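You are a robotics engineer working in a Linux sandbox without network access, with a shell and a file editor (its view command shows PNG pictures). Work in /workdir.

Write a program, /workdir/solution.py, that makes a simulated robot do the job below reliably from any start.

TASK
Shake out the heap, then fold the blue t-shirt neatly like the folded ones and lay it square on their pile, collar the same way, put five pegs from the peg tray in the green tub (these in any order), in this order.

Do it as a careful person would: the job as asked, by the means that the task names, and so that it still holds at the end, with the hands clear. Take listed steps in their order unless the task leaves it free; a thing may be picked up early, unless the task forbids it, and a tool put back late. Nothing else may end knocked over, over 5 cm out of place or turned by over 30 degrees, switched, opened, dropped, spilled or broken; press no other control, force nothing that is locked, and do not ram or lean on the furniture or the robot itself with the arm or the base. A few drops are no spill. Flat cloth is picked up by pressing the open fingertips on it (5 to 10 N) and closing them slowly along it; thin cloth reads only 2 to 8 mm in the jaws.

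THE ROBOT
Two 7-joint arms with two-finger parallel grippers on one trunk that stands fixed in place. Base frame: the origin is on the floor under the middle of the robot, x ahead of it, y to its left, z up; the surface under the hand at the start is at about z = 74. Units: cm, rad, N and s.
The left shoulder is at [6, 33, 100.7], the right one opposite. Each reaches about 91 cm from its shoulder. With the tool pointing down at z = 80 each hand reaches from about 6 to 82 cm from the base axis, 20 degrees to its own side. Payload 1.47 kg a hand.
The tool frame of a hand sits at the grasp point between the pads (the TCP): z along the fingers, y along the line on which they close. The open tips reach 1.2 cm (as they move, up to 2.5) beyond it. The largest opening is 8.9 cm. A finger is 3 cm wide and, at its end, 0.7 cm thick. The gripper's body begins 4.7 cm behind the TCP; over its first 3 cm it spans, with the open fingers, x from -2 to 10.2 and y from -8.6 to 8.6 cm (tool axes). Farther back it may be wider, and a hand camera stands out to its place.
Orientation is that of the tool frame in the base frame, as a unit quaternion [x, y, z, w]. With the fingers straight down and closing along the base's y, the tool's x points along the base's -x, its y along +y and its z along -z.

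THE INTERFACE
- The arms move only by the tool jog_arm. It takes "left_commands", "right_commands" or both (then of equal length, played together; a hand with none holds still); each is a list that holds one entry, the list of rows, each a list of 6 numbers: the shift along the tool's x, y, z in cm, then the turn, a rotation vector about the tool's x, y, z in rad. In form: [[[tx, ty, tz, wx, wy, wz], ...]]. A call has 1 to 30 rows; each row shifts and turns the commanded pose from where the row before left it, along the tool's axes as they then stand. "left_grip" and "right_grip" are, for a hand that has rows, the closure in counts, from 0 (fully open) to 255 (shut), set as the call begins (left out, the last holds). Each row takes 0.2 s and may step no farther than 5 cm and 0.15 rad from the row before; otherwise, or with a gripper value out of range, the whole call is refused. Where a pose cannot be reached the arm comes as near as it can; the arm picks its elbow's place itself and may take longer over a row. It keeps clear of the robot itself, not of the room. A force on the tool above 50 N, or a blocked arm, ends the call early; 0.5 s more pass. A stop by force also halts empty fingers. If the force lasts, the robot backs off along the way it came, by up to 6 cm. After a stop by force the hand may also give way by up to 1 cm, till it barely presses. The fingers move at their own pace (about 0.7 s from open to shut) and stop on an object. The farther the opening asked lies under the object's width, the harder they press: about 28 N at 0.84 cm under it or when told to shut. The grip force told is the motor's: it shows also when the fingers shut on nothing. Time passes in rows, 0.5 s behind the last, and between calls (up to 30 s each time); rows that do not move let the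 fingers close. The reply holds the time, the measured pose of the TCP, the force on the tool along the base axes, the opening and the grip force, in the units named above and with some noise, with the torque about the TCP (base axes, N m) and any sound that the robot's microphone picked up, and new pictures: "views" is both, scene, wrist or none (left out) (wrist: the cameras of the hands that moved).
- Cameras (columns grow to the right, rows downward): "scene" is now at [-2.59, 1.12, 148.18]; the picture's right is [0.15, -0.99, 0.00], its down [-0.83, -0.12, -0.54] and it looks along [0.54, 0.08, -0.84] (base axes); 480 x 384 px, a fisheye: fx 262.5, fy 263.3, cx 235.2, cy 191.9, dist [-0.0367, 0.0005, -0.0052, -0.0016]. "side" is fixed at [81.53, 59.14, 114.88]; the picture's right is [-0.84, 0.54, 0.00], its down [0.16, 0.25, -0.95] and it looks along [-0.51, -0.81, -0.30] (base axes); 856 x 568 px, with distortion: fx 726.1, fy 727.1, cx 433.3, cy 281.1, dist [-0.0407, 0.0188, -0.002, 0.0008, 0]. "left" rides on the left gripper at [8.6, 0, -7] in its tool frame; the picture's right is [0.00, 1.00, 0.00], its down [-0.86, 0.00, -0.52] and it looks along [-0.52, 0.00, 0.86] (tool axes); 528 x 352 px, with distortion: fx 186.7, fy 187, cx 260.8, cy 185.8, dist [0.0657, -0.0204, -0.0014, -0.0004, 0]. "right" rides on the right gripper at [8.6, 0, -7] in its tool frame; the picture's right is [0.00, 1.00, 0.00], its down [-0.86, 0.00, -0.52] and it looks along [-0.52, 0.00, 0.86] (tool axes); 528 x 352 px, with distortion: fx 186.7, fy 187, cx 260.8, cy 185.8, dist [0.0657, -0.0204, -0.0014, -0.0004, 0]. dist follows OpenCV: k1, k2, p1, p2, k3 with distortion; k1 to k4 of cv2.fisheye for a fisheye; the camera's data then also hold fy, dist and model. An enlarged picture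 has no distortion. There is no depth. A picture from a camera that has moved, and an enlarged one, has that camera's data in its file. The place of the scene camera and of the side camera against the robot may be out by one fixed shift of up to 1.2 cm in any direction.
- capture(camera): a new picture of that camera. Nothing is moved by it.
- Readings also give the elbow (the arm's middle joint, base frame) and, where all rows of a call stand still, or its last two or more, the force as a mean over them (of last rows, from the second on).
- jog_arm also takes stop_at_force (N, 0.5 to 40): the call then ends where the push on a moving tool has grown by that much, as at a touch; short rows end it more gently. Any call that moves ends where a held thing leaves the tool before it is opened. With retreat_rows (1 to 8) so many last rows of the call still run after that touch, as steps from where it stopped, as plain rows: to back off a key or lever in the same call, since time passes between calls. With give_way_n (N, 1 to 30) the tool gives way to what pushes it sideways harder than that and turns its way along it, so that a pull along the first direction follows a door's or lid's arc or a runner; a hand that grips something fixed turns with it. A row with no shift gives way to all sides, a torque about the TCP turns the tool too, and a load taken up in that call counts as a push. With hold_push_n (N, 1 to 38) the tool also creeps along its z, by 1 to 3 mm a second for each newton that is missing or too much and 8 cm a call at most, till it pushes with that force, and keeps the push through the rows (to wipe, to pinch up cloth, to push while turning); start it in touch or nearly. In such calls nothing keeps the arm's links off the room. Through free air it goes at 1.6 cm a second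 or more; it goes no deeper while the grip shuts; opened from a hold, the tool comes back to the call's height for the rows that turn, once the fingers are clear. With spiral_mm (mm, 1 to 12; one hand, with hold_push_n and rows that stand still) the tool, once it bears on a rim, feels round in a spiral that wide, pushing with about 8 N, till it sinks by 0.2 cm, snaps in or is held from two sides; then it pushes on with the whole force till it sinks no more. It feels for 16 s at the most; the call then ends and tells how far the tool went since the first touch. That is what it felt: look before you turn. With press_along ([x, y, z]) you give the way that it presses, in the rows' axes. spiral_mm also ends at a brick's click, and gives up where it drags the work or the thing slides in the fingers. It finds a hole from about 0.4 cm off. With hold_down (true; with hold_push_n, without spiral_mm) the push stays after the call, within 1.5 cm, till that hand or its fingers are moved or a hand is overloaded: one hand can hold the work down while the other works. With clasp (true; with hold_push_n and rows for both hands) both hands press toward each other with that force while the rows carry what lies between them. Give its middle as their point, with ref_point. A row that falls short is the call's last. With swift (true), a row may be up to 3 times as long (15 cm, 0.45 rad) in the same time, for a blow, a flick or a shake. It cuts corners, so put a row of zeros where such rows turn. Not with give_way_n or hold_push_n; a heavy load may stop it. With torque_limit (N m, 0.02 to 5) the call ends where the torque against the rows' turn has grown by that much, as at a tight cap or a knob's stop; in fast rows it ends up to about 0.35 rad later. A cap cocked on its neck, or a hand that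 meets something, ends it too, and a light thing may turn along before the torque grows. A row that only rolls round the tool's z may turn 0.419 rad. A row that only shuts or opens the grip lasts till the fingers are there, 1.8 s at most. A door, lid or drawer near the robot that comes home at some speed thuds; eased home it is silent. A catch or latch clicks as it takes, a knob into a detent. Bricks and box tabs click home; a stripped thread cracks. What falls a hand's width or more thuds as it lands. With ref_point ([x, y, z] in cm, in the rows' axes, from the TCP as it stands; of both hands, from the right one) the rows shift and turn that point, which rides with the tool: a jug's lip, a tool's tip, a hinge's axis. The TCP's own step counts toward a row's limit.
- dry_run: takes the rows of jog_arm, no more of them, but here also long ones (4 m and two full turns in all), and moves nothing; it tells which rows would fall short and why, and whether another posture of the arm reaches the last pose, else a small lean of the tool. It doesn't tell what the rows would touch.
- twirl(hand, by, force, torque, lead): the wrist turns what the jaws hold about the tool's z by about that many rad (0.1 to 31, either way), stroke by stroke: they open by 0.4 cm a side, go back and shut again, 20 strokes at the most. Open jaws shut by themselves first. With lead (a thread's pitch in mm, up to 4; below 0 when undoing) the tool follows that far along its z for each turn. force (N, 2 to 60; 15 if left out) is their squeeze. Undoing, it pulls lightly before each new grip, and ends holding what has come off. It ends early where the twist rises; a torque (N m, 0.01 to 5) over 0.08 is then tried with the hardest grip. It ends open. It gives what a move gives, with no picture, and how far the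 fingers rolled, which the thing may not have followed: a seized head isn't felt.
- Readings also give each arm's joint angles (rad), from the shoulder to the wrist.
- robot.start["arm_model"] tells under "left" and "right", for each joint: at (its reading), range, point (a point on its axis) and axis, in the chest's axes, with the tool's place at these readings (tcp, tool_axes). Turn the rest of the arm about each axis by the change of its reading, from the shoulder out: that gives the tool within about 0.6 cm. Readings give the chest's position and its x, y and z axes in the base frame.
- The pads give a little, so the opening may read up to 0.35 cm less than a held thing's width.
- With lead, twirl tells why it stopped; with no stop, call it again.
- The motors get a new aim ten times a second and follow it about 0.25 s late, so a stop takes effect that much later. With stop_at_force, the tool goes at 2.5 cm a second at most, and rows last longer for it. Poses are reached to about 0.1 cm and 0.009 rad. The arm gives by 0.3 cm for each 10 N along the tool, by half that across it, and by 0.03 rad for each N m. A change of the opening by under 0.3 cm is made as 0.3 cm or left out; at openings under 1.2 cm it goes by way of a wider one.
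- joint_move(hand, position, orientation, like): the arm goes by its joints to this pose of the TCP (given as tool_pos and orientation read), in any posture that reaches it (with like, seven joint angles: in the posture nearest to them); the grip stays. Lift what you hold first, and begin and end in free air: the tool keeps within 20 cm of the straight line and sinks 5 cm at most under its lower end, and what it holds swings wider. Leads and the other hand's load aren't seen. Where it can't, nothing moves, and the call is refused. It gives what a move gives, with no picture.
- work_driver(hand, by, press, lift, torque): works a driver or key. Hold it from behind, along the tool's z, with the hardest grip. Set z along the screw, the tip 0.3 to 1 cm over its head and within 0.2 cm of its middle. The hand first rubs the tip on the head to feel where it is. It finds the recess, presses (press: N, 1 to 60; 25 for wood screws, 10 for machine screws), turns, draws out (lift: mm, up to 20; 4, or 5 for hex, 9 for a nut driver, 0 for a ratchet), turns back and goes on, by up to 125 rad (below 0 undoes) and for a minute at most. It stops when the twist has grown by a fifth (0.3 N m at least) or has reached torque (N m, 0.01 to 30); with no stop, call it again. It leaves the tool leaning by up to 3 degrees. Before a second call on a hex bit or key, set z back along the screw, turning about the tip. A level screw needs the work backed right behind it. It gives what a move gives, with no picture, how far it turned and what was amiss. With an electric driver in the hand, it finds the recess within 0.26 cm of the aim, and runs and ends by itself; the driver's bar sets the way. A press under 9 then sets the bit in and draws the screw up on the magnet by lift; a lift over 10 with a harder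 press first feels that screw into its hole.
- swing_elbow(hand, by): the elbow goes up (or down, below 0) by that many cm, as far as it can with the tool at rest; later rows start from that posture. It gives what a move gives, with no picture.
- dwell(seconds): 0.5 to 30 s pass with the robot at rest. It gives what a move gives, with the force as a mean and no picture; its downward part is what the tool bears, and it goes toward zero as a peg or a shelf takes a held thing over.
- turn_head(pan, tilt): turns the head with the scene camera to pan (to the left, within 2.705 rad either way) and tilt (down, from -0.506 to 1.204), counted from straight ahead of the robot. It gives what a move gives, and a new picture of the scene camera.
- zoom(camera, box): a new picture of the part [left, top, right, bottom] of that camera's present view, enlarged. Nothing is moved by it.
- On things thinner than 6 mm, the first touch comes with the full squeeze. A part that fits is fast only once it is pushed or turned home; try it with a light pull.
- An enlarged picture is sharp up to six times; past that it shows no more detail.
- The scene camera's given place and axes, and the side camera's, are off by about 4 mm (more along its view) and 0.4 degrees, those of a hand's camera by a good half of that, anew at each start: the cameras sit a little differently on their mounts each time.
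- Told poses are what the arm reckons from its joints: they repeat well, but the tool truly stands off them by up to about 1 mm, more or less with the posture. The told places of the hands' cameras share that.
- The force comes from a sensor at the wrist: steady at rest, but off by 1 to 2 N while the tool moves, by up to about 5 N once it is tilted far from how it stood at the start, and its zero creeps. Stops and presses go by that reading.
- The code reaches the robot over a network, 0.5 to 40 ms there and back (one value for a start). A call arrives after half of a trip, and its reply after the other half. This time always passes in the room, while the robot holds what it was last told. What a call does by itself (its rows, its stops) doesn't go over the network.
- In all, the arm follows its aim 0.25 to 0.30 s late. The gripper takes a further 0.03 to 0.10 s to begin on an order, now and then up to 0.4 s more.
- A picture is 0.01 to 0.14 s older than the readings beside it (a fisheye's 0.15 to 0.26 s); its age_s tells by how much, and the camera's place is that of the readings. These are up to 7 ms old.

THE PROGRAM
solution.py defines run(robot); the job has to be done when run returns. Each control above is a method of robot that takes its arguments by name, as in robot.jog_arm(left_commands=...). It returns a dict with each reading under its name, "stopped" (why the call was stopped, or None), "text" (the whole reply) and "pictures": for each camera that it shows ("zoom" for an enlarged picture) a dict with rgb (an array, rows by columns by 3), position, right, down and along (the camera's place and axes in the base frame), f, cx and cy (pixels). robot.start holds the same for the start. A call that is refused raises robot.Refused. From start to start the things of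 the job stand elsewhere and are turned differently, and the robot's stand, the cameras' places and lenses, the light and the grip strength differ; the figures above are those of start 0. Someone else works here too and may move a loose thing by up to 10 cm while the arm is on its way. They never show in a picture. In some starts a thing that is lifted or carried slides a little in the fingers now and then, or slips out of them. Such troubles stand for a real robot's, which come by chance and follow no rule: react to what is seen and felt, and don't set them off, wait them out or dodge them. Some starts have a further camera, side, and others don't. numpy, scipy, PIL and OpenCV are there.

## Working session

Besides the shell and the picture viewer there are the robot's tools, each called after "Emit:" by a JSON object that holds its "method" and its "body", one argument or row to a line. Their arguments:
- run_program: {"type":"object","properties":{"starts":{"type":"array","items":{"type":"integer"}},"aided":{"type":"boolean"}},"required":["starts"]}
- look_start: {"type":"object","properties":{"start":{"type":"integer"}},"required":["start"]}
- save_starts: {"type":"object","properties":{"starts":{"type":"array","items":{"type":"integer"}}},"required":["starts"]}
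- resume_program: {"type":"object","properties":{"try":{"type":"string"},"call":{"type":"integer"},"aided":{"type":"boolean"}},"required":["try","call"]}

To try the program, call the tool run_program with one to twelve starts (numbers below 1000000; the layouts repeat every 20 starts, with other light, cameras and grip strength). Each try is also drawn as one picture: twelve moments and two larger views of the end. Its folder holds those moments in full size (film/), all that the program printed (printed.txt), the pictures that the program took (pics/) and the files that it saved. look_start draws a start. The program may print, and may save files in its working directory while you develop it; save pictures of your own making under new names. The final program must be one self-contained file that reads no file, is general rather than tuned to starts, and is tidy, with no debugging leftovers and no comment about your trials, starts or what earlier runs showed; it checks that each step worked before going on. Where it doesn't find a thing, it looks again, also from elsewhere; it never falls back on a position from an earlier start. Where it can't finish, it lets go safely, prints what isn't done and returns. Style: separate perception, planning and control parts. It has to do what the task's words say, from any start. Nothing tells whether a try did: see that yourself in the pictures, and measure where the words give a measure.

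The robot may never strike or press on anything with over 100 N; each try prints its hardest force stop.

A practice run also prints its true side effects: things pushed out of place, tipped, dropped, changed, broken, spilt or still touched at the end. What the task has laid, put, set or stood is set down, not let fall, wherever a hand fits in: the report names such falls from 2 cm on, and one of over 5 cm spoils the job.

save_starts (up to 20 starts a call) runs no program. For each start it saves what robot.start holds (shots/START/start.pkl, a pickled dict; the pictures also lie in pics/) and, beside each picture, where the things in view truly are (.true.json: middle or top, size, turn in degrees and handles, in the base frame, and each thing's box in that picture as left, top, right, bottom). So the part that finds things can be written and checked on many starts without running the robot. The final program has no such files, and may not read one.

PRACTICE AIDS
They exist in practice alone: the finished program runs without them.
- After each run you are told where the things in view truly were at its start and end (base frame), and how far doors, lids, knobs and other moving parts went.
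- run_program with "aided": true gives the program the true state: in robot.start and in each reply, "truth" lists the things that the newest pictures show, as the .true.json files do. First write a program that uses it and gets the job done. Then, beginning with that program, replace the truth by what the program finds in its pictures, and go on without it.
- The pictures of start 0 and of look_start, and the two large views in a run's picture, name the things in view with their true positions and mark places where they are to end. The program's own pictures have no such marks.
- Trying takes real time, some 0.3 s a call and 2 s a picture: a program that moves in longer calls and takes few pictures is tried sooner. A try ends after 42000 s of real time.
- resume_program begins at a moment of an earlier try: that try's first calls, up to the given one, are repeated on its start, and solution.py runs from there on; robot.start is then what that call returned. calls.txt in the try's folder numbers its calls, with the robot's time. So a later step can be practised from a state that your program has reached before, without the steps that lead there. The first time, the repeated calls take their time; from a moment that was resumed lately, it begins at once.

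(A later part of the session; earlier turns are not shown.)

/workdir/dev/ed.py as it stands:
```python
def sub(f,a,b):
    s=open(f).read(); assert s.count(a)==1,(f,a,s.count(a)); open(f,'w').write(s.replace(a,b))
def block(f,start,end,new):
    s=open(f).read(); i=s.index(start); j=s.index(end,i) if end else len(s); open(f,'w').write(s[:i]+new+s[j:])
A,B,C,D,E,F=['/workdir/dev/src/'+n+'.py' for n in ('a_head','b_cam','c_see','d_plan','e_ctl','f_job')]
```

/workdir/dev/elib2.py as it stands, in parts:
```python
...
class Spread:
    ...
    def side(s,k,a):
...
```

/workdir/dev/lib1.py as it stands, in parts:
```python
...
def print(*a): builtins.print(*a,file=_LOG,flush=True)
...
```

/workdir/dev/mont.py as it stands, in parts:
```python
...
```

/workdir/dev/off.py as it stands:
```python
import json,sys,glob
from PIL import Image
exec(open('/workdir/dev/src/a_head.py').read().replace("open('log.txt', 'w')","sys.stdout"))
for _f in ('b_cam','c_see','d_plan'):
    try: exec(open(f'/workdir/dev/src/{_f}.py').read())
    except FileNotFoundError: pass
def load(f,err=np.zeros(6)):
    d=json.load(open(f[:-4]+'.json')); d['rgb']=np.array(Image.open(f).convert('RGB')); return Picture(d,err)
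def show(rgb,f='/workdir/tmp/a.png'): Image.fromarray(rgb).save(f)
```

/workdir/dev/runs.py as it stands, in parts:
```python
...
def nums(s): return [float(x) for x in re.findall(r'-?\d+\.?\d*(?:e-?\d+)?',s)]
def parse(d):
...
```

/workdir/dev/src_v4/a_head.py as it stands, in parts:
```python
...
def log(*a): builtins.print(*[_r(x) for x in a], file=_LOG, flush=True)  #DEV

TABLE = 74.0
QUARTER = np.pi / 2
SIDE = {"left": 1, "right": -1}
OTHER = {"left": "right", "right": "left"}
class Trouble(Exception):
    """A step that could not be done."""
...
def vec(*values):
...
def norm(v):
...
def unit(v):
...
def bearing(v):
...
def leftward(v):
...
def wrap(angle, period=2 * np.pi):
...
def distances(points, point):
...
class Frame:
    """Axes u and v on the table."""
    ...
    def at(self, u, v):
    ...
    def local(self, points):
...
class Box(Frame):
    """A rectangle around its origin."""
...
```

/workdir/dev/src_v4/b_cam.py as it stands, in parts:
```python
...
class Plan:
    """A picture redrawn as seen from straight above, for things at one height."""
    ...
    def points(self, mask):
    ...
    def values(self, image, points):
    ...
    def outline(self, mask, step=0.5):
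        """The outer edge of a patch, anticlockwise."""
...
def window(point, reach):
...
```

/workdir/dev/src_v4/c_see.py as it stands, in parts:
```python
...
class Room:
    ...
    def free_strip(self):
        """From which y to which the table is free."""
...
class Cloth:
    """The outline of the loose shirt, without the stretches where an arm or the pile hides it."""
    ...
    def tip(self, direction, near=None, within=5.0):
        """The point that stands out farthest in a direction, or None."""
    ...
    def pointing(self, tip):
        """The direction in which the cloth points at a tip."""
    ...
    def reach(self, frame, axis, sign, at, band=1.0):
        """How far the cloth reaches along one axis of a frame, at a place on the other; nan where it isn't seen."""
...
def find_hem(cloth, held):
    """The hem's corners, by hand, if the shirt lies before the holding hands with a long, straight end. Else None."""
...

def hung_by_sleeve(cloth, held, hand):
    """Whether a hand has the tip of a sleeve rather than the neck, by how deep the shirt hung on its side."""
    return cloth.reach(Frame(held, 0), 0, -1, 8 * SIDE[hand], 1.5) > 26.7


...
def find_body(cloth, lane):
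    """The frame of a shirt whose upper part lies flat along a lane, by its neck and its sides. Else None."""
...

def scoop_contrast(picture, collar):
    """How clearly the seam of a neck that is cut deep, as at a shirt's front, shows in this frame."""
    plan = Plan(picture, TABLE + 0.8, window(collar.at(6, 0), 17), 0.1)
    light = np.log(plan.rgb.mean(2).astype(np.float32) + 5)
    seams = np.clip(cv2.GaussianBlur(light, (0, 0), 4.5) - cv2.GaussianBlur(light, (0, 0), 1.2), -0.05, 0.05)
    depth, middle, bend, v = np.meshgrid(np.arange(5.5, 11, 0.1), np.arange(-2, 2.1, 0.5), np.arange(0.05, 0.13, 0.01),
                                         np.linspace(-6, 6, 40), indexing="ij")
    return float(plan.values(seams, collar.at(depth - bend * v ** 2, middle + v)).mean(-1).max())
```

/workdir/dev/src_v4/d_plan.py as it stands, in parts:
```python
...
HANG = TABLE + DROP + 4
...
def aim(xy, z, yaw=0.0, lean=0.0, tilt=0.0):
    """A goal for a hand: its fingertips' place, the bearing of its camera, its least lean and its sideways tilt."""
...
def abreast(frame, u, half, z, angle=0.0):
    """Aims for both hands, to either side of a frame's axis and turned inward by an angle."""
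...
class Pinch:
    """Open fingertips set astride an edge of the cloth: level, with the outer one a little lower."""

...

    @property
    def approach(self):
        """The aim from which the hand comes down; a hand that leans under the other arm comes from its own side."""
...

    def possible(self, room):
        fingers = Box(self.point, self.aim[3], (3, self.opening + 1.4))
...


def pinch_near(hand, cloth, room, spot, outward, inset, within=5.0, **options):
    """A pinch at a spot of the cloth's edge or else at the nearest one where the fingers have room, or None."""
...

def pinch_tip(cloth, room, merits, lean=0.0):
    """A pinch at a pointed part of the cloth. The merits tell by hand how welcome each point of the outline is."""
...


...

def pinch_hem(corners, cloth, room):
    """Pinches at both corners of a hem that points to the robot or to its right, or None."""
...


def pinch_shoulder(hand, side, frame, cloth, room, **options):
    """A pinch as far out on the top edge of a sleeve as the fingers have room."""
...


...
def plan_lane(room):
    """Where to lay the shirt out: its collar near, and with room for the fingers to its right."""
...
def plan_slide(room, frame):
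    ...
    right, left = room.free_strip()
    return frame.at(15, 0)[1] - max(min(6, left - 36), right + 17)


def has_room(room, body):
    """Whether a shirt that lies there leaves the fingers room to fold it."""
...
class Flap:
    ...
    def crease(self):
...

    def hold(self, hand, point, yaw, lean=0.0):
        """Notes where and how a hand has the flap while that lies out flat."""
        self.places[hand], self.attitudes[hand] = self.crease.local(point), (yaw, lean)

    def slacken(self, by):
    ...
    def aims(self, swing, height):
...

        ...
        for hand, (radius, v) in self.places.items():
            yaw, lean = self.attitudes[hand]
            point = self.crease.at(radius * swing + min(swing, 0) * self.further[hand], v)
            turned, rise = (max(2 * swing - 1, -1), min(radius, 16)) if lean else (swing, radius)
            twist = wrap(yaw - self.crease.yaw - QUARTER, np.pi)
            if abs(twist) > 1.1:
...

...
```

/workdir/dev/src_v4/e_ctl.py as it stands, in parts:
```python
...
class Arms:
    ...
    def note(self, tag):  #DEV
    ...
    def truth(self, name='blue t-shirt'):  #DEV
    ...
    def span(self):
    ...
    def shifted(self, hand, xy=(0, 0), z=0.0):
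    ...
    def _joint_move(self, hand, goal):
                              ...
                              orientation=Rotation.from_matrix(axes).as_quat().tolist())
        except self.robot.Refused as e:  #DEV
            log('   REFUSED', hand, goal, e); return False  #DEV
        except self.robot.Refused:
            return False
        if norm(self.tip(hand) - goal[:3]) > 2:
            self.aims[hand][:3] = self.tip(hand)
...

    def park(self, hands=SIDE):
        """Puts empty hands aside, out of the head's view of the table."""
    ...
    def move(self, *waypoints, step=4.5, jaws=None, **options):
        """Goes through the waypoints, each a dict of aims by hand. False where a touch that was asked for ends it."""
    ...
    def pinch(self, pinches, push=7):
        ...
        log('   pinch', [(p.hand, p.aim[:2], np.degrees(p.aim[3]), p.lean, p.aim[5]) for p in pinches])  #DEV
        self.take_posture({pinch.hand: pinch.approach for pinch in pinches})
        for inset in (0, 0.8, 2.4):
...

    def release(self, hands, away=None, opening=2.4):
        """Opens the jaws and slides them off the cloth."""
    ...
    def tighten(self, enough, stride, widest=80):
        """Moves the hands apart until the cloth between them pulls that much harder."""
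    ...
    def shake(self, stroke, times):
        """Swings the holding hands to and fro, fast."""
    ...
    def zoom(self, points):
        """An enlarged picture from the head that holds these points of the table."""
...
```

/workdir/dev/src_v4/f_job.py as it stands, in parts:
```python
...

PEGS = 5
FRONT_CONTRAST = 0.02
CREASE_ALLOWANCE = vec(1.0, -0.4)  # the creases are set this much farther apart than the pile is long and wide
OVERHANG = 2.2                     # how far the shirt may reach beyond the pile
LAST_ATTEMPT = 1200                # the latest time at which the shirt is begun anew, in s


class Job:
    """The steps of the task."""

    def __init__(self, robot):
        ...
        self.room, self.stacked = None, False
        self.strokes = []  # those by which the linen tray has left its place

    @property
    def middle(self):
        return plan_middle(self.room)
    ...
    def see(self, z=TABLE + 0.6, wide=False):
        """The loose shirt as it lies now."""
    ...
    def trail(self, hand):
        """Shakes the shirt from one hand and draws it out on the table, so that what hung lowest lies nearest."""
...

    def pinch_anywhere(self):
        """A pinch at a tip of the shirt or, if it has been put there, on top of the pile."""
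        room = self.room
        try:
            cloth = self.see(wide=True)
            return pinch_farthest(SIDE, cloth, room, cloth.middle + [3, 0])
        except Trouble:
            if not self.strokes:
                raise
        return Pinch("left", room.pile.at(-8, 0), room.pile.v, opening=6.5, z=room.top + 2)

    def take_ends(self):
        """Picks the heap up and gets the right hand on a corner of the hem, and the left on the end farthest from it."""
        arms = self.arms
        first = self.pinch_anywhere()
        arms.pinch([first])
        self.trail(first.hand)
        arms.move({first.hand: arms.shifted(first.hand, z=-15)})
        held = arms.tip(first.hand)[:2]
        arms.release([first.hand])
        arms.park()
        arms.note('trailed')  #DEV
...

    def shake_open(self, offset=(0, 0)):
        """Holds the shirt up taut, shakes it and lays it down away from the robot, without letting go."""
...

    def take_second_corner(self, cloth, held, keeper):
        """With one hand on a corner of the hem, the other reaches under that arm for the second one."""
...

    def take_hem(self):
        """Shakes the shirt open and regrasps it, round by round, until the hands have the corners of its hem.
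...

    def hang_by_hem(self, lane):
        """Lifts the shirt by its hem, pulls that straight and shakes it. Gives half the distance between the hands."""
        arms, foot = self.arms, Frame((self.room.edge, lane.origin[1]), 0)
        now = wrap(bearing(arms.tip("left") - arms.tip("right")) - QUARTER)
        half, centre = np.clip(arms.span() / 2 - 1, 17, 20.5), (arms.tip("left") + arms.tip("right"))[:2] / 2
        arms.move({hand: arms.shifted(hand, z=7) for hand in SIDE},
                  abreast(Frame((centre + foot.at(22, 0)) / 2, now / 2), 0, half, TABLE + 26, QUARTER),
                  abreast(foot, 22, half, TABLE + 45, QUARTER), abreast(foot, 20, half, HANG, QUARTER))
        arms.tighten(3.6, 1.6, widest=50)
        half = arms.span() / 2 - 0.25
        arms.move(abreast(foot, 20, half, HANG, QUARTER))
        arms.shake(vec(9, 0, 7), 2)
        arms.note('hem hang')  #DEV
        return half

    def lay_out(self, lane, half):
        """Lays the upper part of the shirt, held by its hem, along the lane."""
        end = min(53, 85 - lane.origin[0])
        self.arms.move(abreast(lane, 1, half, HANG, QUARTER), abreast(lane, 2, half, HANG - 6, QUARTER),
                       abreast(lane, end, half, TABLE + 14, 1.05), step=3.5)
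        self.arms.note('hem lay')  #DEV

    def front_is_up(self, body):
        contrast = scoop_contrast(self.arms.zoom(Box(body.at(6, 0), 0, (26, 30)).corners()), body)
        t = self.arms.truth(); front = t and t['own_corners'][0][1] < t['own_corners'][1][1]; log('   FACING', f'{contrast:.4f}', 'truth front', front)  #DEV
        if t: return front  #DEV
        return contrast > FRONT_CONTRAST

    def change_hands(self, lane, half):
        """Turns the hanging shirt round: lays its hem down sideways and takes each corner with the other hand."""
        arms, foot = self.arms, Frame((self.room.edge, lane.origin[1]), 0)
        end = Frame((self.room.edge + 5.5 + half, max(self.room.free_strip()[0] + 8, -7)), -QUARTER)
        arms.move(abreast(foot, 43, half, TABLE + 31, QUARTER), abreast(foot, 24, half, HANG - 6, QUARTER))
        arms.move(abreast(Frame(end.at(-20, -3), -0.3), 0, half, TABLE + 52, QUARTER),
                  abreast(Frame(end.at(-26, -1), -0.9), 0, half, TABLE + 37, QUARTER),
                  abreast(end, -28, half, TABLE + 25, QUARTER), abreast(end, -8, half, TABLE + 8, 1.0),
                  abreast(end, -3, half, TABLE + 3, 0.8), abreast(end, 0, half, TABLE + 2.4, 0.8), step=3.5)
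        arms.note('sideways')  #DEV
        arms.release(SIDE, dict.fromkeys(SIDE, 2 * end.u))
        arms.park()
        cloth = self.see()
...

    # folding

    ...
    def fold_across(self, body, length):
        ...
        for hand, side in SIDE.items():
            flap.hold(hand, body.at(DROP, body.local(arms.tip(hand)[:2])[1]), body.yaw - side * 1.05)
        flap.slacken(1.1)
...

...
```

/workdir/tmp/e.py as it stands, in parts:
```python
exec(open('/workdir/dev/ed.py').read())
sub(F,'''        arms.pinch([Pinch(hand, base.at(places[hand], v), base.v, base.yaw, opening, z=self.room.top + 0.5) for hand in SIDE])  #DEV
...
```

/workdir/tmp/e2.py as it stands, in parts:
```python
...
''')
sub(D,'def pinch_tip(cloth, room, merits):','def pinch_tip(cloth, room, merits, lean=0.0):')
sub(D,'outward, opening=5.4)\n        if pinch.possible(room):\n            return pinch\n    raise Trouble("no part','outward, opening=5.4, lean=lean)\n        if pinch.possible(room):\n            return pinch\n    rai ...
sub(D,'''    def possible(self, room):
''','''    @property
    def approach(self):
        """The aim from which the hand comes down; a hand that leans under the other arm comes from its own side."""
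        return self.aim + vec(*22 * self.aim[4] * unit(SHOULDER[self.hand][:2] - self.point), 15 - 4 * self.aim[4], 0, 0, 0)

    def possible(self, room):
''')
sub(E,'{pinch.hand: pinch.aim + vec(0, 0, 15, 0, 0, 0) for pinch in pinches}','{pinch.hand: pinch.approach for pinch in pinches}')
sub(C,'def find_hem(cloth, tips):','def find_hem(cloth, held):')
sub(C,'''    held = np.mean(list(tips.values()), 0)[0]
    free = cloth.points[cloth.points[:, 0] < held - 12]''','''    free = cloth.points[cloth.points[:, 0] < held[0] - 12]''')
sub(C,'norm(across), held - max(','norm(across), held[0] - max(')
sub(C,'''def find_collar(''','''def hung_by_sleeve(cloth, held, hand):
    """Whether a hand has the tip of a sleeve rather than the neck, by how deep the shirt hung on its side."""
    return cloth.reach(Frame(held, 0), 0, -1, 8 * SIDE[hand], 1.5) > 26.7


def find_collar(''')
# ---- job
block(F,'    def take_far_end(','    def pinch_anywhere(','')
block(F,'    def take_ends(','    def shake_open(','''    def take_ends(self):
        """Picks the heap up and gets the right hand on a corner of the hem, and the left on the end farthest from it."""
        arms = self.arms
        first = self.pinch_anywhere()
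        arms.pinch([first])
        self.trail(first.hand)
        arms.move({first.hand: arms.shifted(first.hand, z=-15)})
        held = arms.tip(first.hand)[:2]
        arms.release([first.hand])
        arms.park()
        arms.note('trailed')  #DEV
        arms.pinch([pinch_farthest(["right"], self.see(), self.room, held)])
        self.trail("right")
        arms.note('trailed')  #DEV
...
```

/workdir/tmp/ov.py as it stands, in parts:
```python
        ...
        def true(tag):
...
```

View /workdir/tmp/a.png

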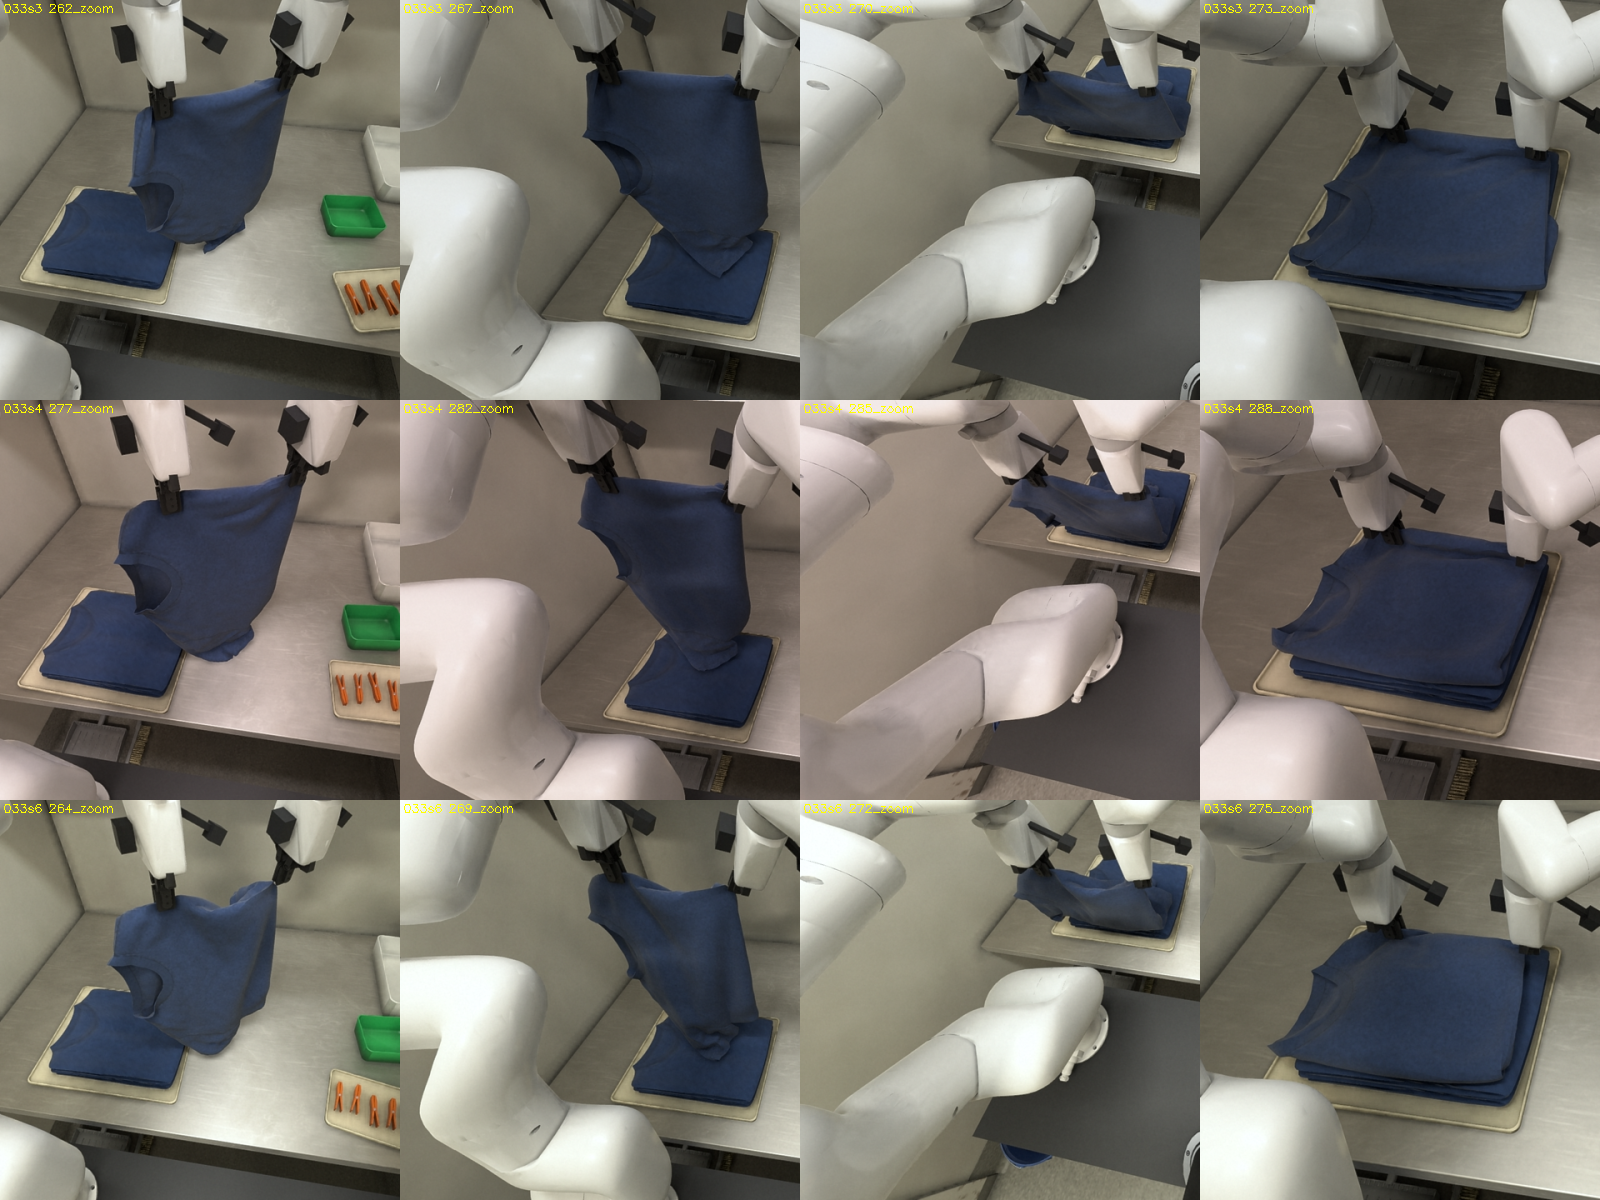

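```bash
cd /workdir && cat > /tmp/e1.py <<'EOF'
exec(open('/workdir/dev/ed.py').read())
# ---- perception
block(C,'def scoop_contrast',None,'''def find_scoop(picture, collar, z, within):
    """The seam of a neck that is cut deep, as at a shirt's front: how clearly it shows, and its lowest point."""
    plan = Plan(picture, z, window(collar.at(6, 0), 15 + within), 0.1)
    light = np.log(plan.rgb.mean(2).astype(np.float32) + 5)
    seams = np.clip(cv2.GaussianBlur(light, (0, 0), 4.5) - cv2.GaussianBlur(light, (0, 0), 1.2), -0.05, 0.05)
    depth, middle, bend, v = np.meshgrid(np.arange(5.5, 11, 0.1), np.arange(-within, within + 0.1, 0.5),
                                         np.arange(0.05, 0.13, 0.01), np.linspace(-6, 6, 40), indexing="ij")
    contrast = plan.values(seams, collar.at(depth - bend * v ** 2, middle + v)).mean(-1)
    best = np.unravel_index(np.argmax(contrast), contrast.shape)
    return float(contrast[best]), vec(depth[best][0], middle[best][0])
''')
sub(C,'''def hung_by_sleeve(''','''def hem_side(cloth, held):
    """The hand that has a corner of the hem, if that shows: the shirt spreads wider on the other side. Else None."""
    x, y = (cloth.points - held).T
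    if not all(cloth.reach(Frame(held, 0), 0, -1, v, 1.5) > 24 for v in (-8, 8)):
        return None
    to_left = y[x < -11].max() + y[x < -11].min()
    return None if abs(to_left) < 6 else "right" if to_left > 0 else "left"


def hung_by_sleeve(''')
# ---- planning
block(D,'''    @property
    def approach''','    def possible','')
block(D,'def pinch_tip','def pinch_hem','''def pinch_tip(cloth, room, merits):
    """A pinch at a pointed part of the cloth. The merits tell by hand how welcome each point of the outline is."""
    hands = list(merits)
    merit = np.array([merits[hand] + 6 * cloth.bend + 17 * cloth.broad_bend for hand in hands])
    for which, i in zip(*np.unravel_index(np.argsort(-merit, axis=None)[:np.isfinite(merit).sum()], merit.shape)):
        outward = cloth.pointing(cloth.points[i])
        pinch = Pinch(hands[which], cloth.points[i] - 1.8 * outward, outward, opening=5.4)
        if pinch.possible(room):
            return pinch
    raise Trouble("no part of the shirt can be reached")


def pinch_sideways(cloth, room):
    """A pinch at the tip that stands out farthest to a side, where a heap's height does not distort its outline."""
    out = 2.5 * np.abs(cloth.points[:, 1] - cloth.middle[1])
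    return pinch_tip(cloth, room, {"right": out + 2, "left": out})


def pinch_farthest(hand, cloth, room, place):
    """A pinch at the tip that lies farthest from a place."""
    return pinch_tip(cloth, room, {hand: 2 * distances(cloth.points, place)})


def pinch_lowest(cloth, room, held):
    """A pinch at the tip that hung lowest, by the hand on its side."""
    x, y = (cloth.points - held).T
    return pinch_tip(cloth, room, {hand: np.where((side * y >= 0) & (x < -9), -x, -np.inf) for hand, side in SIDE.items()})


def pinch_below(hand, cloth, room, held):
    """A pinch at the tip that hung on the side of a hand."""
    x, y = (cloth.points - held).T
    return pinch_tip(cloth, room, {hand: np.where(x < -9, 0.5 * SIDE[hand] * y - x - 7 * cloth.broad_bend, -np.inf)})


''')
EOF
python3 /tmp/e1.py
cat > tmp/y1.py <<'EOF'
exec(open('/workdir/dev/off.py').read()); exec(open('/workdir/dev/runs.py').read())
for k in range(20):
    d=f'/workdir/runs/{"033" if k<8 else "030"}_start{k}'
    zs,notes=parse(d); first=[n for n in notes if n['tag']=='shut'][0]
    z=[z for z in zs if z['call']<first['call']][-1]
    cloth=Cloth(load(z['file'],z['err']),z['room'],[]); p=pinch_sideways(cloth,z['room'])
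    print(k,p.hand,p.point,'r %.1f lean %.2f'%(p.radius,p.lean),'yaw',round(np.degrees(p.aim[3])),'out',round(np.degrees(bearing(p.outward))),'dG %.1f'%norm(p.point-first['truth'][2,:2]), 'skew %.0f'%np.degrees(wrap(p.aim[3]+QUARTER-bearing(p.outward),np.pi)))
EOF
python3 tmp/y1.py
cat > tmp/y2.py <<'EOF'
exec(open('/workdir/dev/off.py').read()); exec(open('/workdir/dev/runs.py').read())
import os
run=sys.argv[1]
for k in sys.argv[3:]:
  for tag in sys.argv[2].split(','):
    d=f'/workdir/runs/{run}_start{k}'; T=open(d+'/log.txt').read()
    calls=[l.split() for l in open(d+'/calls.txt')]
    pc=[int(c[0]) for c in calls if len(c)>3 and c[3] in('capture','turn_head','zoom')]
    pics=[f for f in sorted(glob.glob(d+'/pics/*.png')) if not os.path.basename(f).startswith('000')]
    for m in re.finditer(r'\[(\d+) [\d.]+s \d+\] '+tag+' L.*\n(.*)',T):
        w=int(m[1]); v=nums(re.findall(r'   pile <(.*?)>',T[:m.start()])[-1]); pile=Box(v[:2],np.radians(v[2]),v[3:])
        fs=[f for c,f in zip(pc,pics) if c<w and f.endswith('left.png')][-2:]
        collar=Frame(pile.at(pile.size[0]/2,0),pile.yaw+np.pi)
        neck=vec(*nums(m[2].split('neck')[1])[:2]) if 'neck' in m[2] else vec(0,0)
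        print(k,tag,find_scoop(load(fs[0]),collar,80.3,8),'true neck',collar.local(neck))
EOF
python3 tmp/y2.py 033 released,relaid 3 4 5 6 7
```

```text
0 right [62.9 22.4] r 79.4 lean 0.43 yaw 34 out 66 dG 1.5 skew 57
1 right [49.9  6.8] r 59.3 lean 0.00 yaw -14 out -104 dG 2.9 skew 0
2 right [49.8  6.9] r 59.2 lean 0.00 yaw -14 out -104 dG 2.8 skew 0
3 right [50.1 -7.9] r 50.7 lean 0.00 yaw -16 out -106 dG 2.6 skew 0
4 right [62.7 27.5] r 82.9 lean 0.63 yaw 38 out 61 dG 1.8 skew 67
5 right [45.1  2.3] r 52.7 lean 0.00 yaw -12 out -102 dG 2.5 skew 0
6 right [58.2 17.9] r 72.9 lean 0.15 yaw 12 out 64 dG 1.3 skew 38
7 right [57.8 17.5] r 72.3 lean 0.13 yaw 6 out 65 dG 1.7 skew 32
8 right [63.4 22.4] r 79.7 lean 0.44 yaw 33 out 59 dG 1.1 skew 65
9 right [62.8 27.2] r 82.7 lean 0.61 yaw 38 out 65 dG 1.8 skew 63
10 right [45.1  2.3] r 52.7 lean 0.00 yaw -16 out -106 dG 2.5 skew 0
11 right [50.2 -8.2] r 50.7 lean 0.00 yaw -13 out -103 dG 3.2 skew 0
12 right [50.   7.1] r 59.6 lean 0.00 yaw -13 out -103 dG 2.7 skew 0
13 right [50.3 -2.9] r 53.5 lean 0.00 yaw -15 out -105 dG 2.9 skew 0
14 right [63.1 27.8] r 83.4 lean 0.66 yaw 38 out 63 dG 1.4 skew 65
15 right [50.   7.6] r 59.9 lean 0.00 yaw -10 out -100 dG 2.7 skew 0
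16 right [44.8 -2.8] r 49.1 lean 0.00 yaw -19 out -109 dG 2.6 skew 0
17 right [58.2 27.3] r 79.7 lean 0.44 yaw 39 out 64 dG 1.4 skew 64
18 right [45.1  2.1] r 52.5 lean 0.00 yaw -16 out -106 dG 2.8 skew 0
19 right [44.7  2.3] r 52.4 lean 0.00 yaw -18 out -108 dG 2.5 skew 0
3 released (0.021200841292738914, array([ 9.2, -8. ])) true neck [ 1.8 -6.8]
3 relaid (0.025377199053764343, array([ 5.5, -5.5])) true neck [ 2.2 -7.2]
4 released (0.03574293851852417, array([10.2, -5. ])) true neck [ 0.1 -3.8]
4 relaid (0.032939281314611435, array([ 7.6, -5. ])) true neck [ 0.8 -4.8]
5 released (0.028719786554574966, array([ 9.2, -3. ])) true neck [ 1.3 -2.2]
5 relaid (0.03869365528225899, array([ 8.7, -4. ])) true neck [ 1.  -2.9]
6 released (0.03804614394903183, array([ 9.2, -5.5])) true neck [-0. -4.]
7 released (0.03422537446022034, array([ 8.2, -5.5])) true neck [ 1.3 -4.1]
7 relaid (0.03414067253470421, array([ 7.9, -6. ])) true neck [ 1.5 -4. ]
```

```bash
cd /workdir && cat > /tmp/e2.py <<'EOF'
exec(open('/workdir/dev/ed.py').read())
# ---- planning
block(D,'def pinch_hem','def pinch_shoulder','''def pinch_hem(corners, cloth, room, slant):
    """Pinches at both corners of a hem that points to the robot or to its right, or None.

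    The fingers close along the hem, or with a slant of 1 toward the corners.
    """
    across = unit(corners["left"] - corners["right"])
    outward = leftward(across)
    if not slant:
        pinches = []
        for hand, side in SIDE.items():
            frame = Frame(corners[hand], bearing(outward))
            hem, edge = cloth.reach(frame, 0, 1, side * 2.5, 1.0), cloth.reach(frame, 1, -side, -2, 1.0)
            spot = frame.at(np.clip(np.nan_to_num(hem), -1, 1.5) - 1.4, -side * np.clip(np.nan_to_num(edge), -1, 1.5))
            pinches.append(pinch_near(hand, cloth, room, spot, side * across, 1.0, 3.5, yaw=bearing(-outward), opening=4.4))
        return pinches if all(pinches) else None
    pinches = [pinch_near(hand, cloth, room, corners[hand], unit(outward + side * across), 1.3, 3.5,
                          yaw=bearing(-outward) - side * 1.5 * QUARTER) for hand, side in SIDE.items()]
    return pinches if all(pinches) else None


''')
sub(D,'max(min(6, left - 36), right + 17)','max(min(5, left - 37), right + 14)')
sub(D,'''    def hold(self, hand, point, yaw, lean=0.0):
        """Notes where and how a hand has the flap while that lies out flat."""
        self.places[hand], self.attitudes[hand] = self.crease.local(point), (yaw, lean)
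''','''    def hold(self, hand, point, yaw, lean=0.0, turns=True):
        """Notes where and how a hand has the flap while that lies out flat."""
        self.places[hand], self.attitudes[hand] = self.crease.local(point), (yaw, lean, turns)
''')
sub(D,'yaw, lean = self.attitudes[hand]','yaw, lean, turns = self.attitudes[hand]')
sub(D,'twist = wrap(yaw - self.crease.yaw - QUARTER, np.pi)','twist = wrap(yaw - self.crease.yaw - QUARTER, np.pi) * turns')
# ---- control
sub(E,'{pinch.hand: pinch.approach for pinch in pinches}','{pinch.hand: pinch.aim + vec(0, 0, 15 - 4 * pinch.lean, 0, 0, 0) for pinch in pinches}')
sub(E,'''        except self.robot.Refused as e:  #DEV
            log('   REFUSED', hand, goal, e); return False  #DEV
        except self.robot.Refused:
''','''        except self.robot.Refused:
            log('   REFUSED', hand, goal, sys.exc_info()[1])  #DEV
''')
# ---- job
block(F,'PEGS = 5','class Job','''PEGS = 5
FRONT_CONTRAST = 0.02
CREASE_ALLOWANCE = 1.0  # the crease across the shirt is set this much farther from the collar than the pile is long
TAB = 3.9               # how much of the pinched edge falls outward as the shirt is let go on the pile
OVERHANG = 2.2          # how far the shirt may reach beyond the pile
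LAST_ATTEMPT = 1200     # the latest time at which the shirt is begun anew, in s


''')
sub(F,'''        self.strokes = []  # those by which the linen tray has left its place
''','''        self.strokes = []  # those by which the linen tray has left its place
        self.slant, self.near = 1, 11.0
        self.slant, self.near = VARIANTS[int(abs(robot.start['right_tool_pos'][0]) * 100) % 4]; log('VARIANT', self.slant, self.near)  #DEV
''')
sub(F,'''

class Job''','''
VARIANTS = [(0, 10.0), (1, 11.0), (0, 11.5), (1, 12.5)]  #DEV

class Job''')
block(F,'    def pinch_anywhere','    def shake_open','''    def pinch_anywhere(self):
        """A pinch at a tip of the shirt or, if it has been put there, on top of the pile."""
        room = self.room
        try:
            return pinch_sideways(self.see(wide=True), room)
        except Trouble:
            if not self.strokes:
                raise
        return Pinch("left", room.pile.at(-8, 0), room.pile.v, opening=6.5, z=room.top + 2)

    def take_ends(self):
        """Picks the heap up by a tip, and with the other hand by the end farthest from that. Gives that other hand."""
        arms, first = self.arms, self.pinch_anywhere()
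        arms.pinch([first])
        self.trail(first.hand)
        arms.note('trailed')  #DEV
        second = pinch_farthest(OTHER[first.hand], self.see(), self.room, arms.tip(first.hand)[:2])
        arms.pinch([second])
        return second.hand

''')
block(F,'    def take_second_corner','    def hang_by_hem','''    def take_hem(self, keeper=None):
        """Shakes the shirt open and regrasps it, round by round, until the hands have the corners of its hem.

        The keeper is the hand that has one of them. Once the other has a sleeve, the keeper takes the second sleeve,
        and held by both sleeves the shirt shows its whole hem.
        """
        arms, offset = self.arms, np.zeros(2)
        for _ in range(7):
            if time.time() - _T0 > 5800: raise Trouble('DEV front end took too long')  #DEV
            self.shake_open(offset)
            cloth, held = self.see(), (arms.tip("left") + arms.tip("right"))[:2] / 2
            corners = find_hem(cloth, held)
            pinches = corners and pinch_hem(corners, cloth, self.room, self.slant)
            log('   next', 'HEM' if pinches else 'hem out of reach' if corners else 'lowest' if not keeper else 'sleeve' if hung_by_sleeve(cloth, held, OTHER[keeper]) else 'neck', 'keeper', keeper, hem_side(cloth, held))  #DEV
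            if pinches:
                arms.release(SIDE)
                return arms.pinch(pinches)
            if corners and not offset.any():
                offset = np.clip(self.middle.at(19, 0) - np.mean(list(corners.values()), 0), [-4, -8], [4, 8])
                continue
            keeper, offset = keeper and (hem_side(cloth, held) or keeper), np.zeros(2)
            if not keeper:
                pinch = pinch_lowest(cloth, self.room, held)
                keeper = pinch.hand
            elif hung_by_sleeve(cloth, held, OTHER[keeper]):
                pinch, keeper = pinch_below(keeper, cloth, self.room, held), None
            else:
                pinch = pinch_below(OTHER[keeper], cloth, self.room, held)
            arms.release([pinch.hand])
            arms.pinch([pinch])
        raise Trouble("the shirt's hem did not come out")

''')
block(F,'    def hang_by_hem','    # folding','''    def hang_by_hem(self, lane):
        """Lifts the shirt by its hem, pulls that straight and shakes it. Gives half the distance between the hands."""
        arms, foot, inward = self.arms, Frame((self.room.edge, lane.origin[1]), 0), self.slant * QUARTER
        now = wrap(bearing(arms.tip("left") - arms.tip("right")) - QUARTER)
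        half, centre = np.clip(arms.span() / 2 - 1, 17, 20.5), (arms.tip("left") + arms.tip("right"))[:2] / 2
        arms.move({hand: arms.shifted(hand, z=7) for hand in SIDE},
                  abreast(Frame((centre + foot.at(22, 0)) / 2, now / 2), 0, half, TABLE + 26, inward),
                  abreast(foot, 22, half, TABLE + 45, inward), abreast(foot, 20, half, HANG, inward))
        arms.tighten(3.6, 1.6, widest=50)
        half = arms.span() / 2 - 0.25
        arms.move(abreast(foot, 20, half, HANG, inward))
        arms.shake(vec(9, 0, 7), 2)
        arms.note('hem hang')  #DEV
        return half

    def lay_out(self, lane, half):
        """Lays the upper part of the shirt, held by its hem, along the lane."""
        end, inward = min(53, 85 - lane.origin[0]), self.slant * QUARTER
        self.arms.move(abreast(lane, 1, half, HANG, inward), abreast(lane, 2, half, HANG - 6, inward),
                       abreast(lane, end, half, TABLE + 14, self.slant * 1.05), step=3.5)
        self.arms.note('hem lay')  #DEV

    def front_is_up(self, body):
        picture = self.arms.zoom(Box(body.at(6, 0), 0, (26, 30)).corners())
        contrast = find_scoop(picture, body, TABLE + 0.8, 2)[0]
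        t = self.arms.truth(); front = t and t['own_corners'][0][1] < t['own_corners'][1][1]; log('   FACING', f'{contrast:.4f}', 'truth front', front)  #DEV
        return contrast > FRONT_CONTRAST

    def change_hands(self, lane, half):
        """Turns the hanging shirt round: lays its hem down sideways and takes each corner with the other hand."""
        arms, foot, k = self.arms, Frame((self.room.edge, lane.origin[1]), 0), self.slant
        end = Frame((self.room.edge + 5.5 + half, max(self.room.free_strip()[0] + 8, -7)), -QUARTER)
        arms.move(abreast(foot, 43, half, TABLE + 31, k * QUARTER), abreast(foot, 24, half, HANG - 6, k * QUARTER))
        arms.move(abreast(Frame(end.at(-20, -3), -0.3), 0, half, TABLE + 52, k * QUARTER),
                  abreast(Frame(end.at(-26, -1), -0.9), 0, half, TABLE + 37, k * QUARTER),
                  abreast(end, -28, half, TABLE + 25, k * QUARTER), abreast(end, -8, half, TABLE + 8, k * 1.0),
                  abreast(end, -3, half, TABLE + 3, k * 0.8), abreast(end, 0, half, TABLE + 2.4, k * 0.8), step=3.5)
        arms.note('sideways')  #DEV
        arms.release(SIDE, dict.fromkeys(SIDE, 2 * end.u))
        arms.park()
        cloth, self.slant = self.see(), 1
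        corners = {hand: cloth.tip(end.u - side * end.v, end.at(1.5, -side * (half + 0.5)), 6) for hand, side in SIDE.items()}
        pinches = all(corner is not None for corner in corners.values()) and pinch_hem(corners, cloth, self.room, 1)
        if not pinches:
            raise Trouble("the hem's corners can't be reached")
        arms.pinch(pinches)

    def spread(self):
        """Shakes the heap out and lays the shirt on its front, still held by its hem. Gives its frame."""
        wanted = lane = plan_lane(self.room)
        self.take_hem(self.take_ends())
        failures, corrected = 0, False
        for _ in range(8):
            if time.time() - _T0 > 7200: raise Trouble('DEV front end took too long')  #DEV
            half = self.hang_by_hem(lane)
            if failures >= 2:
                log('   not the hem, half', half)  #DEV
                self.take_hem()
                failures = 0
                continue
            if half < 19:
                log('   not the hem: narrow', half)  #DEV
                self.change_hands(lane, max(half, 17))
                failures += 1
                continue
            self.lay_out(lane, half)
            body = find_body(self.see(), lane)
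            if body is None:
                failures += 1
                lane = Frame(wanted.at(2 * (failures % 2), 0), 0)
            elif self.front_is_up(body):
                self.change_hands(lane, half)
            elif has_room(self.room, body) or corrected and body.origin[0] > self.room.edge - 0.5:
                return body
            else:
                miss = (wanted.origin - body.origin) * [1, 0.8]
                lane, corrected = Frame(lane.origin + np.clip(miss, [0, -5], [4, 5]), 0), True
                log('   no room, lane', lane)  #DEV
        raise Trouble("the shirt did not come to lie flat")

''')
sub(F,'body.yaw - side * 1.05)','body.yaw - side * self.slant * 1.05, turns=self.slant)')
EOF
python3 /tmp/e2.py; grep -E "no room|body <|lane <" runs/033_start*/log.txt | sed -E 's/survey.*(middle.*)/\1/' | cut -c1-150
```

```text
runs/033_start0/log.txt:middle <[27.2  9.5] 0.0 > lane <[31.7 11. ] 0.0 >
runs/033_start0/log.txt:   body <[32.9 13. ] 0.4 > width 43.5 shoulders [26.37, 24.08]
runs/033_start0/log.txt:   body <[30.5  8.6] 5.3 > width 47.35 shoulders [27.84, 26.66]
runs/033_start1/log.txt:middle <[27.2 15.7] 0.0 > lane <[31.7 17. ] 0.0 >
runs/033_start11/log.txt:middle <[27.2 -1. ] 0.0 > lane <[31.7  1. ] 0.0 >
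runs/033_start13/log.txt:middle <[27.2  9.3] 0.0 > lane <[31.7 11.5] 0.0 >
runs/033_start13/log.txt:   body <[31.8 12.7] -1.1 > width 47.09 shoulders [-20.43, 30.15]
runs/033_start13/log.txt:   body <[32.1  9.6] 3.7 > width 47.75 shoulders [27.59, 26.59]
runs/033_start14/log.txt:middle <[27.  17.6] 0.0 > lane <[31.5 21. ] 0.0 >
runs/033_start2/log.txt:middle <[26.8 14.4] 0.0 > lane <[31.3 16.5] 0.0 >
runs/033_start2/log.txt:   body <[30.6 20.6] -3.1 > width 44.98 shoulders [26.72, 29.17]
runs/033_start2/log.txt:   body <[30.  11.7] 5.8 > width 46.86 shoulders [28.63, 26.01]
runs/033_start3/log.txt:middle <[27.   1.7] 0.0 > lane <[31.5  4.5] 0.0 >
runs/033_start3/log.txt:   body <[30.   0.9] 2.4 > width 46.75 shoulders [28.71, 28.26]
runs/033_start4/log.txt:middle <[26.6 14.4] 0.0 > lane <[31.1 16.5] 0.0 >
runs/033_start4/log.txt:   body <[28.2 17.8] -1.8 > width 46.5 shoulders [27.14, 29.05]
runs/033_start4/log.txt:   body <[27.3 14.9] 3.3 > width 47.66 shoulders [27.14, 26.75]
runs/033_start4/log.txt:   no room, lane <[34.9 17.8] 0.0 >
runs/033_start4/log.txt:   body <[31.7 15.2] 4.8 > width 47.38 shoulders [27.51, 27.08]
runs/033_start5/log.txt:middle <[22.2  7.6] 0.0 > lane <[29.   7.5] 0.0 >
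runs/033_start5/log.txt:   body <[28.4 10.9] -3.8 > width 46.25 shoulders [27.9, 29.0]
runs/033_start5/log.txt:   body <[26.8  7. ] 2.9 > width 47.5 shoulders [28.3, 27.3]
runs/033_start6/log.txt:middle <[22.2  9.5] 0.0 > lane <[29. 11.] 0.0 >
runs/033_start6/log.txt:   body <[27.6  9.2] 0.9 > width 45.78 shoulders [28.75, 28.91]
runs/033_start6/log.txt:   body <[30.7 14.6] -0.8 > width 47.18 shoulders [24.6, 28.7]
runs/033_start7/log.txt:middle <[21.8  5.6] 0.0 > lane <[29.  8.] 0.0 >
runs/033_start7/log.txt:   body <[27.3  9.7] -2.4 > width 46.0 shoulders [27.84, 29.59]
runs/033_start7/log.txt:   body <[25.4  7.6] 1.9 > width 47.93 shoulders [28.25, 27.76]
runs/033_start8/log.txt:middle <[27.4  9.2] 0.0 > lane <[31.9 10.5] 0.0 >
```

```bash
cd /workdir && python3 - <<'EOF'
import json,glob
for k in range(20):
    names=set()
    for f in glob.glob(f'shots/{k}/pics/*.true.json')+glob.glob(f'shots/{k}/*.true.json'):
        for t in json.load(open(f)) if isinstance(json.load(open(f)),list) else json.load(open(f)).get('things',[]): names.add(t['name'])
    print(k,sorted(names))
EOF
ls runs/033_start4/pics | tail -22; grep -E "peg|tub" runs/033_start4/log.txt | cut -c1-140 | tail -12
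```

```text
0 ['blue t-shirt', 'green tub', 'peg', 'peg tray', 'tub']
1 ['blue t-shirt', 'green tub', 'peg', 'peg tray', 'tub']
2 ['blue t-shirt', 'green tub', 'peg', 'peg tray', 'tub']
3 ['blue t-shirt', 'green tub', 'peg', 'peg tray', 'tub']
4 ['blue t-shirt', 'green tub', 'peg', 'peg tray', 'tub']
5 ['blue t-shirt', 'green tub', 'peg', 'peg tray', 'tub']
6 ['blue t-shirt', 'green tub', 'peg', 'peg tray', 'tub']
7 ['blue t-shirt', 'green tub', 'laundry basket', 'peg', 'peg tray', 'tub']
8 ['blue t-shirt', 'green tub', 'peg', 'peg tray', 'tub']
9 ['blue t-shirt', 'green tub', 'peg', 'peg tray', 'tub']
10 ['blue t-shirt', 'green tub', 'peg', 'peg tray', 'tub']
11 ['blue t-shirt', 'green tub', 'peg', 'peg tray', 'tub']
12 ['blue t-shirt', 'green tub', 'peg', 'peg tray', 'tub']
13 ['blue t-shirt', 'green tub', 'peg', 'peg tray', 'tub']
14 ['blue t-shirt', 'green tub', 'peg', 'peg tray', 'tub']
15 ['blue t-shirt', 'green tub', 'peg', 'peg tray', 'tub']
16 ['blue t-shirt', 'green tub', 'peg', 'peg tray', 'tub']
17 ['blue t-shirt', 'green tub', 'peg', 'peg tray', 'tub']
18 ['blue t-shirt', 'green tub', 'peg', 'peg tray', 'tub']
19 ['blue t-shirt', 'green tub', 'peg', 'peg tray', 'tub']
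327_side.json
327_side.png
355_right.json
355_right.png
361_right.json
361_right.png
367_right.json
367_right.png
373_right.json
373_right.png
380_right.json
380_right.png
386_right.json
386_right.png
392_right.json
392_right.png
398_right.json
398_right.png
404_right.json
404_right.png
411_right.json
411_right.png
survey edge 26.6 top 78.32 pile <[48.7 62.3] 3.6 [34.6 27.3]> tray <[48.6 62.6] 3.0 [36.6 33.7]> pegs <[ 39.5 -26.7] 3.2 [14.7 20.5]> tub <[
[313 646.9s 10676] peg L [ 42.  48. 102.] 2.4 [ 0.1 -0.6  0.1] R [ 38.7 -18.7  75.2] 1.52 [-0.2 -0.5  0.4] j1j3 [-0.2 -0.2] [0.2 0.2]
[318 653.9s 10686] in tub L [ 42.  48. 102.] 2.4 [ 0.5 -0.7  0.1] R [ 57.3 -30.7  75.1] 1.52 [-0.5 -0.4  1. ] j1j3 [-0.2 -0.2] [-0.   0.1]
[325 663.4s 10695] peg L [ 42.  48. 102.] 2.4 [ 0.4 -0.4  0.1] R [ 39.5 -22.8  74.8] 1.52 [-0.1 -0.5  0.2] j1j3 [-0.2 -0.2] [0.1 0.2]
[330 671.0s 10704] in tub L [ 42.  48. 102.] 2.4 [ 0.4 -0.6  0.1] R [ 57.  -25.5  74.8] 1.52 [-0.1 -0.8  0.2] j1j3 [-0.2 -0.2] [0.  0.1]
[337 679.1s 10712] peg L [ 42.  48. 102.] 2.4 [ 0.3 -0.6  0.2] R [ 40.4 -26.7  74.8] 1.52 [-0.1 -0.6  0.1] j1j3 [-0.2 -0.2] [0.  0.1]
[342 686.9s 10723] in tub L [ 42.  48. 102.] 2.4 [ 0.2 -0.6  0.2] R [ 57.2 -28.   75.2] 1.52 [ 0.  -0.6  0.7] j1j3 [-0.2 -0.2] [0.1 0. ]
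[349 694.9s 10732] peg L [ 42.  48. 102.] 2.4 [ 0.5 -0.6  0.2] R [ 38.8 -30.8  74.8] 1.52 [ 0.  -0.4  0.1] j1j3 [-0.2 -0.2] [0.  0.1]
[354 700.9s 10742] in tub L [ 42.  48. 102.] 2.4 [ 0.4 -0.4  0.2] R [ 57.4 -29.4  76.2] 1.52 [-0.3 -0.6  1. ] j1j3 [-0.2 -0.2] [0. 0.]
[361 709.0s 10751] peg L [ 42.  48. 102.] 2.4 [ 0.1 -0.5  0.2] R [ 39.8 -34.7  74.9] 1.52 [ 0.1 -0.3  0.4] j1j3 [-0.2 -0.2] [-0. -0.]
[366 716.3s 10762] in tub L [ 42.  48. 102.] 2.4 [ 0.4 -0.5  0. ] R [ 57.2 -26.7  76.4] 1.52 [ 0.1 -0.5  1.4] j1j3 [-0.2 -0.2] [0.1 0.1]
```

```bash
cd /workdir && python3 - <<'EOF'
import json,glob,pickle
for k in range(20):
    s=pickle.load(open(f'shots/{k}/start.pkl','rb')); best=0
    for f in glob.glob(f'shots/{k}/pics/*.true.json'):
        d=json.load(open(f)); d=d if isinstance(d,list) else d.get('things',[])
        best=max(best,sum(t['name']=='peg' for t in d))
    print(k,best,int(abs(s['right_tool_pos'][0])*100)%4,end=' | ')
EOF
python3 dev/mont.py 2 700 runs/033_start4/pics/355_right.png runs/033_start4/pics/411_right.png runs/033_start4/film/$(ls runs/033_start4/film | tail -1)
```

```text
0 5 2 | 1 5 3 | 2 5 2 | 3 5 3 | 4 5 3 | 5 5 2 | 6 5 2 | 7 5 2 | 8 5 0 | 9 5 1 | 10 5 3 | 11 5 2 | 12 5 1 | 13 5 2 | 14 5 2 | 15 5 3 | 16 5 3 | 17 5 0 | 18 5 1 | 19 5 3 | 
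```

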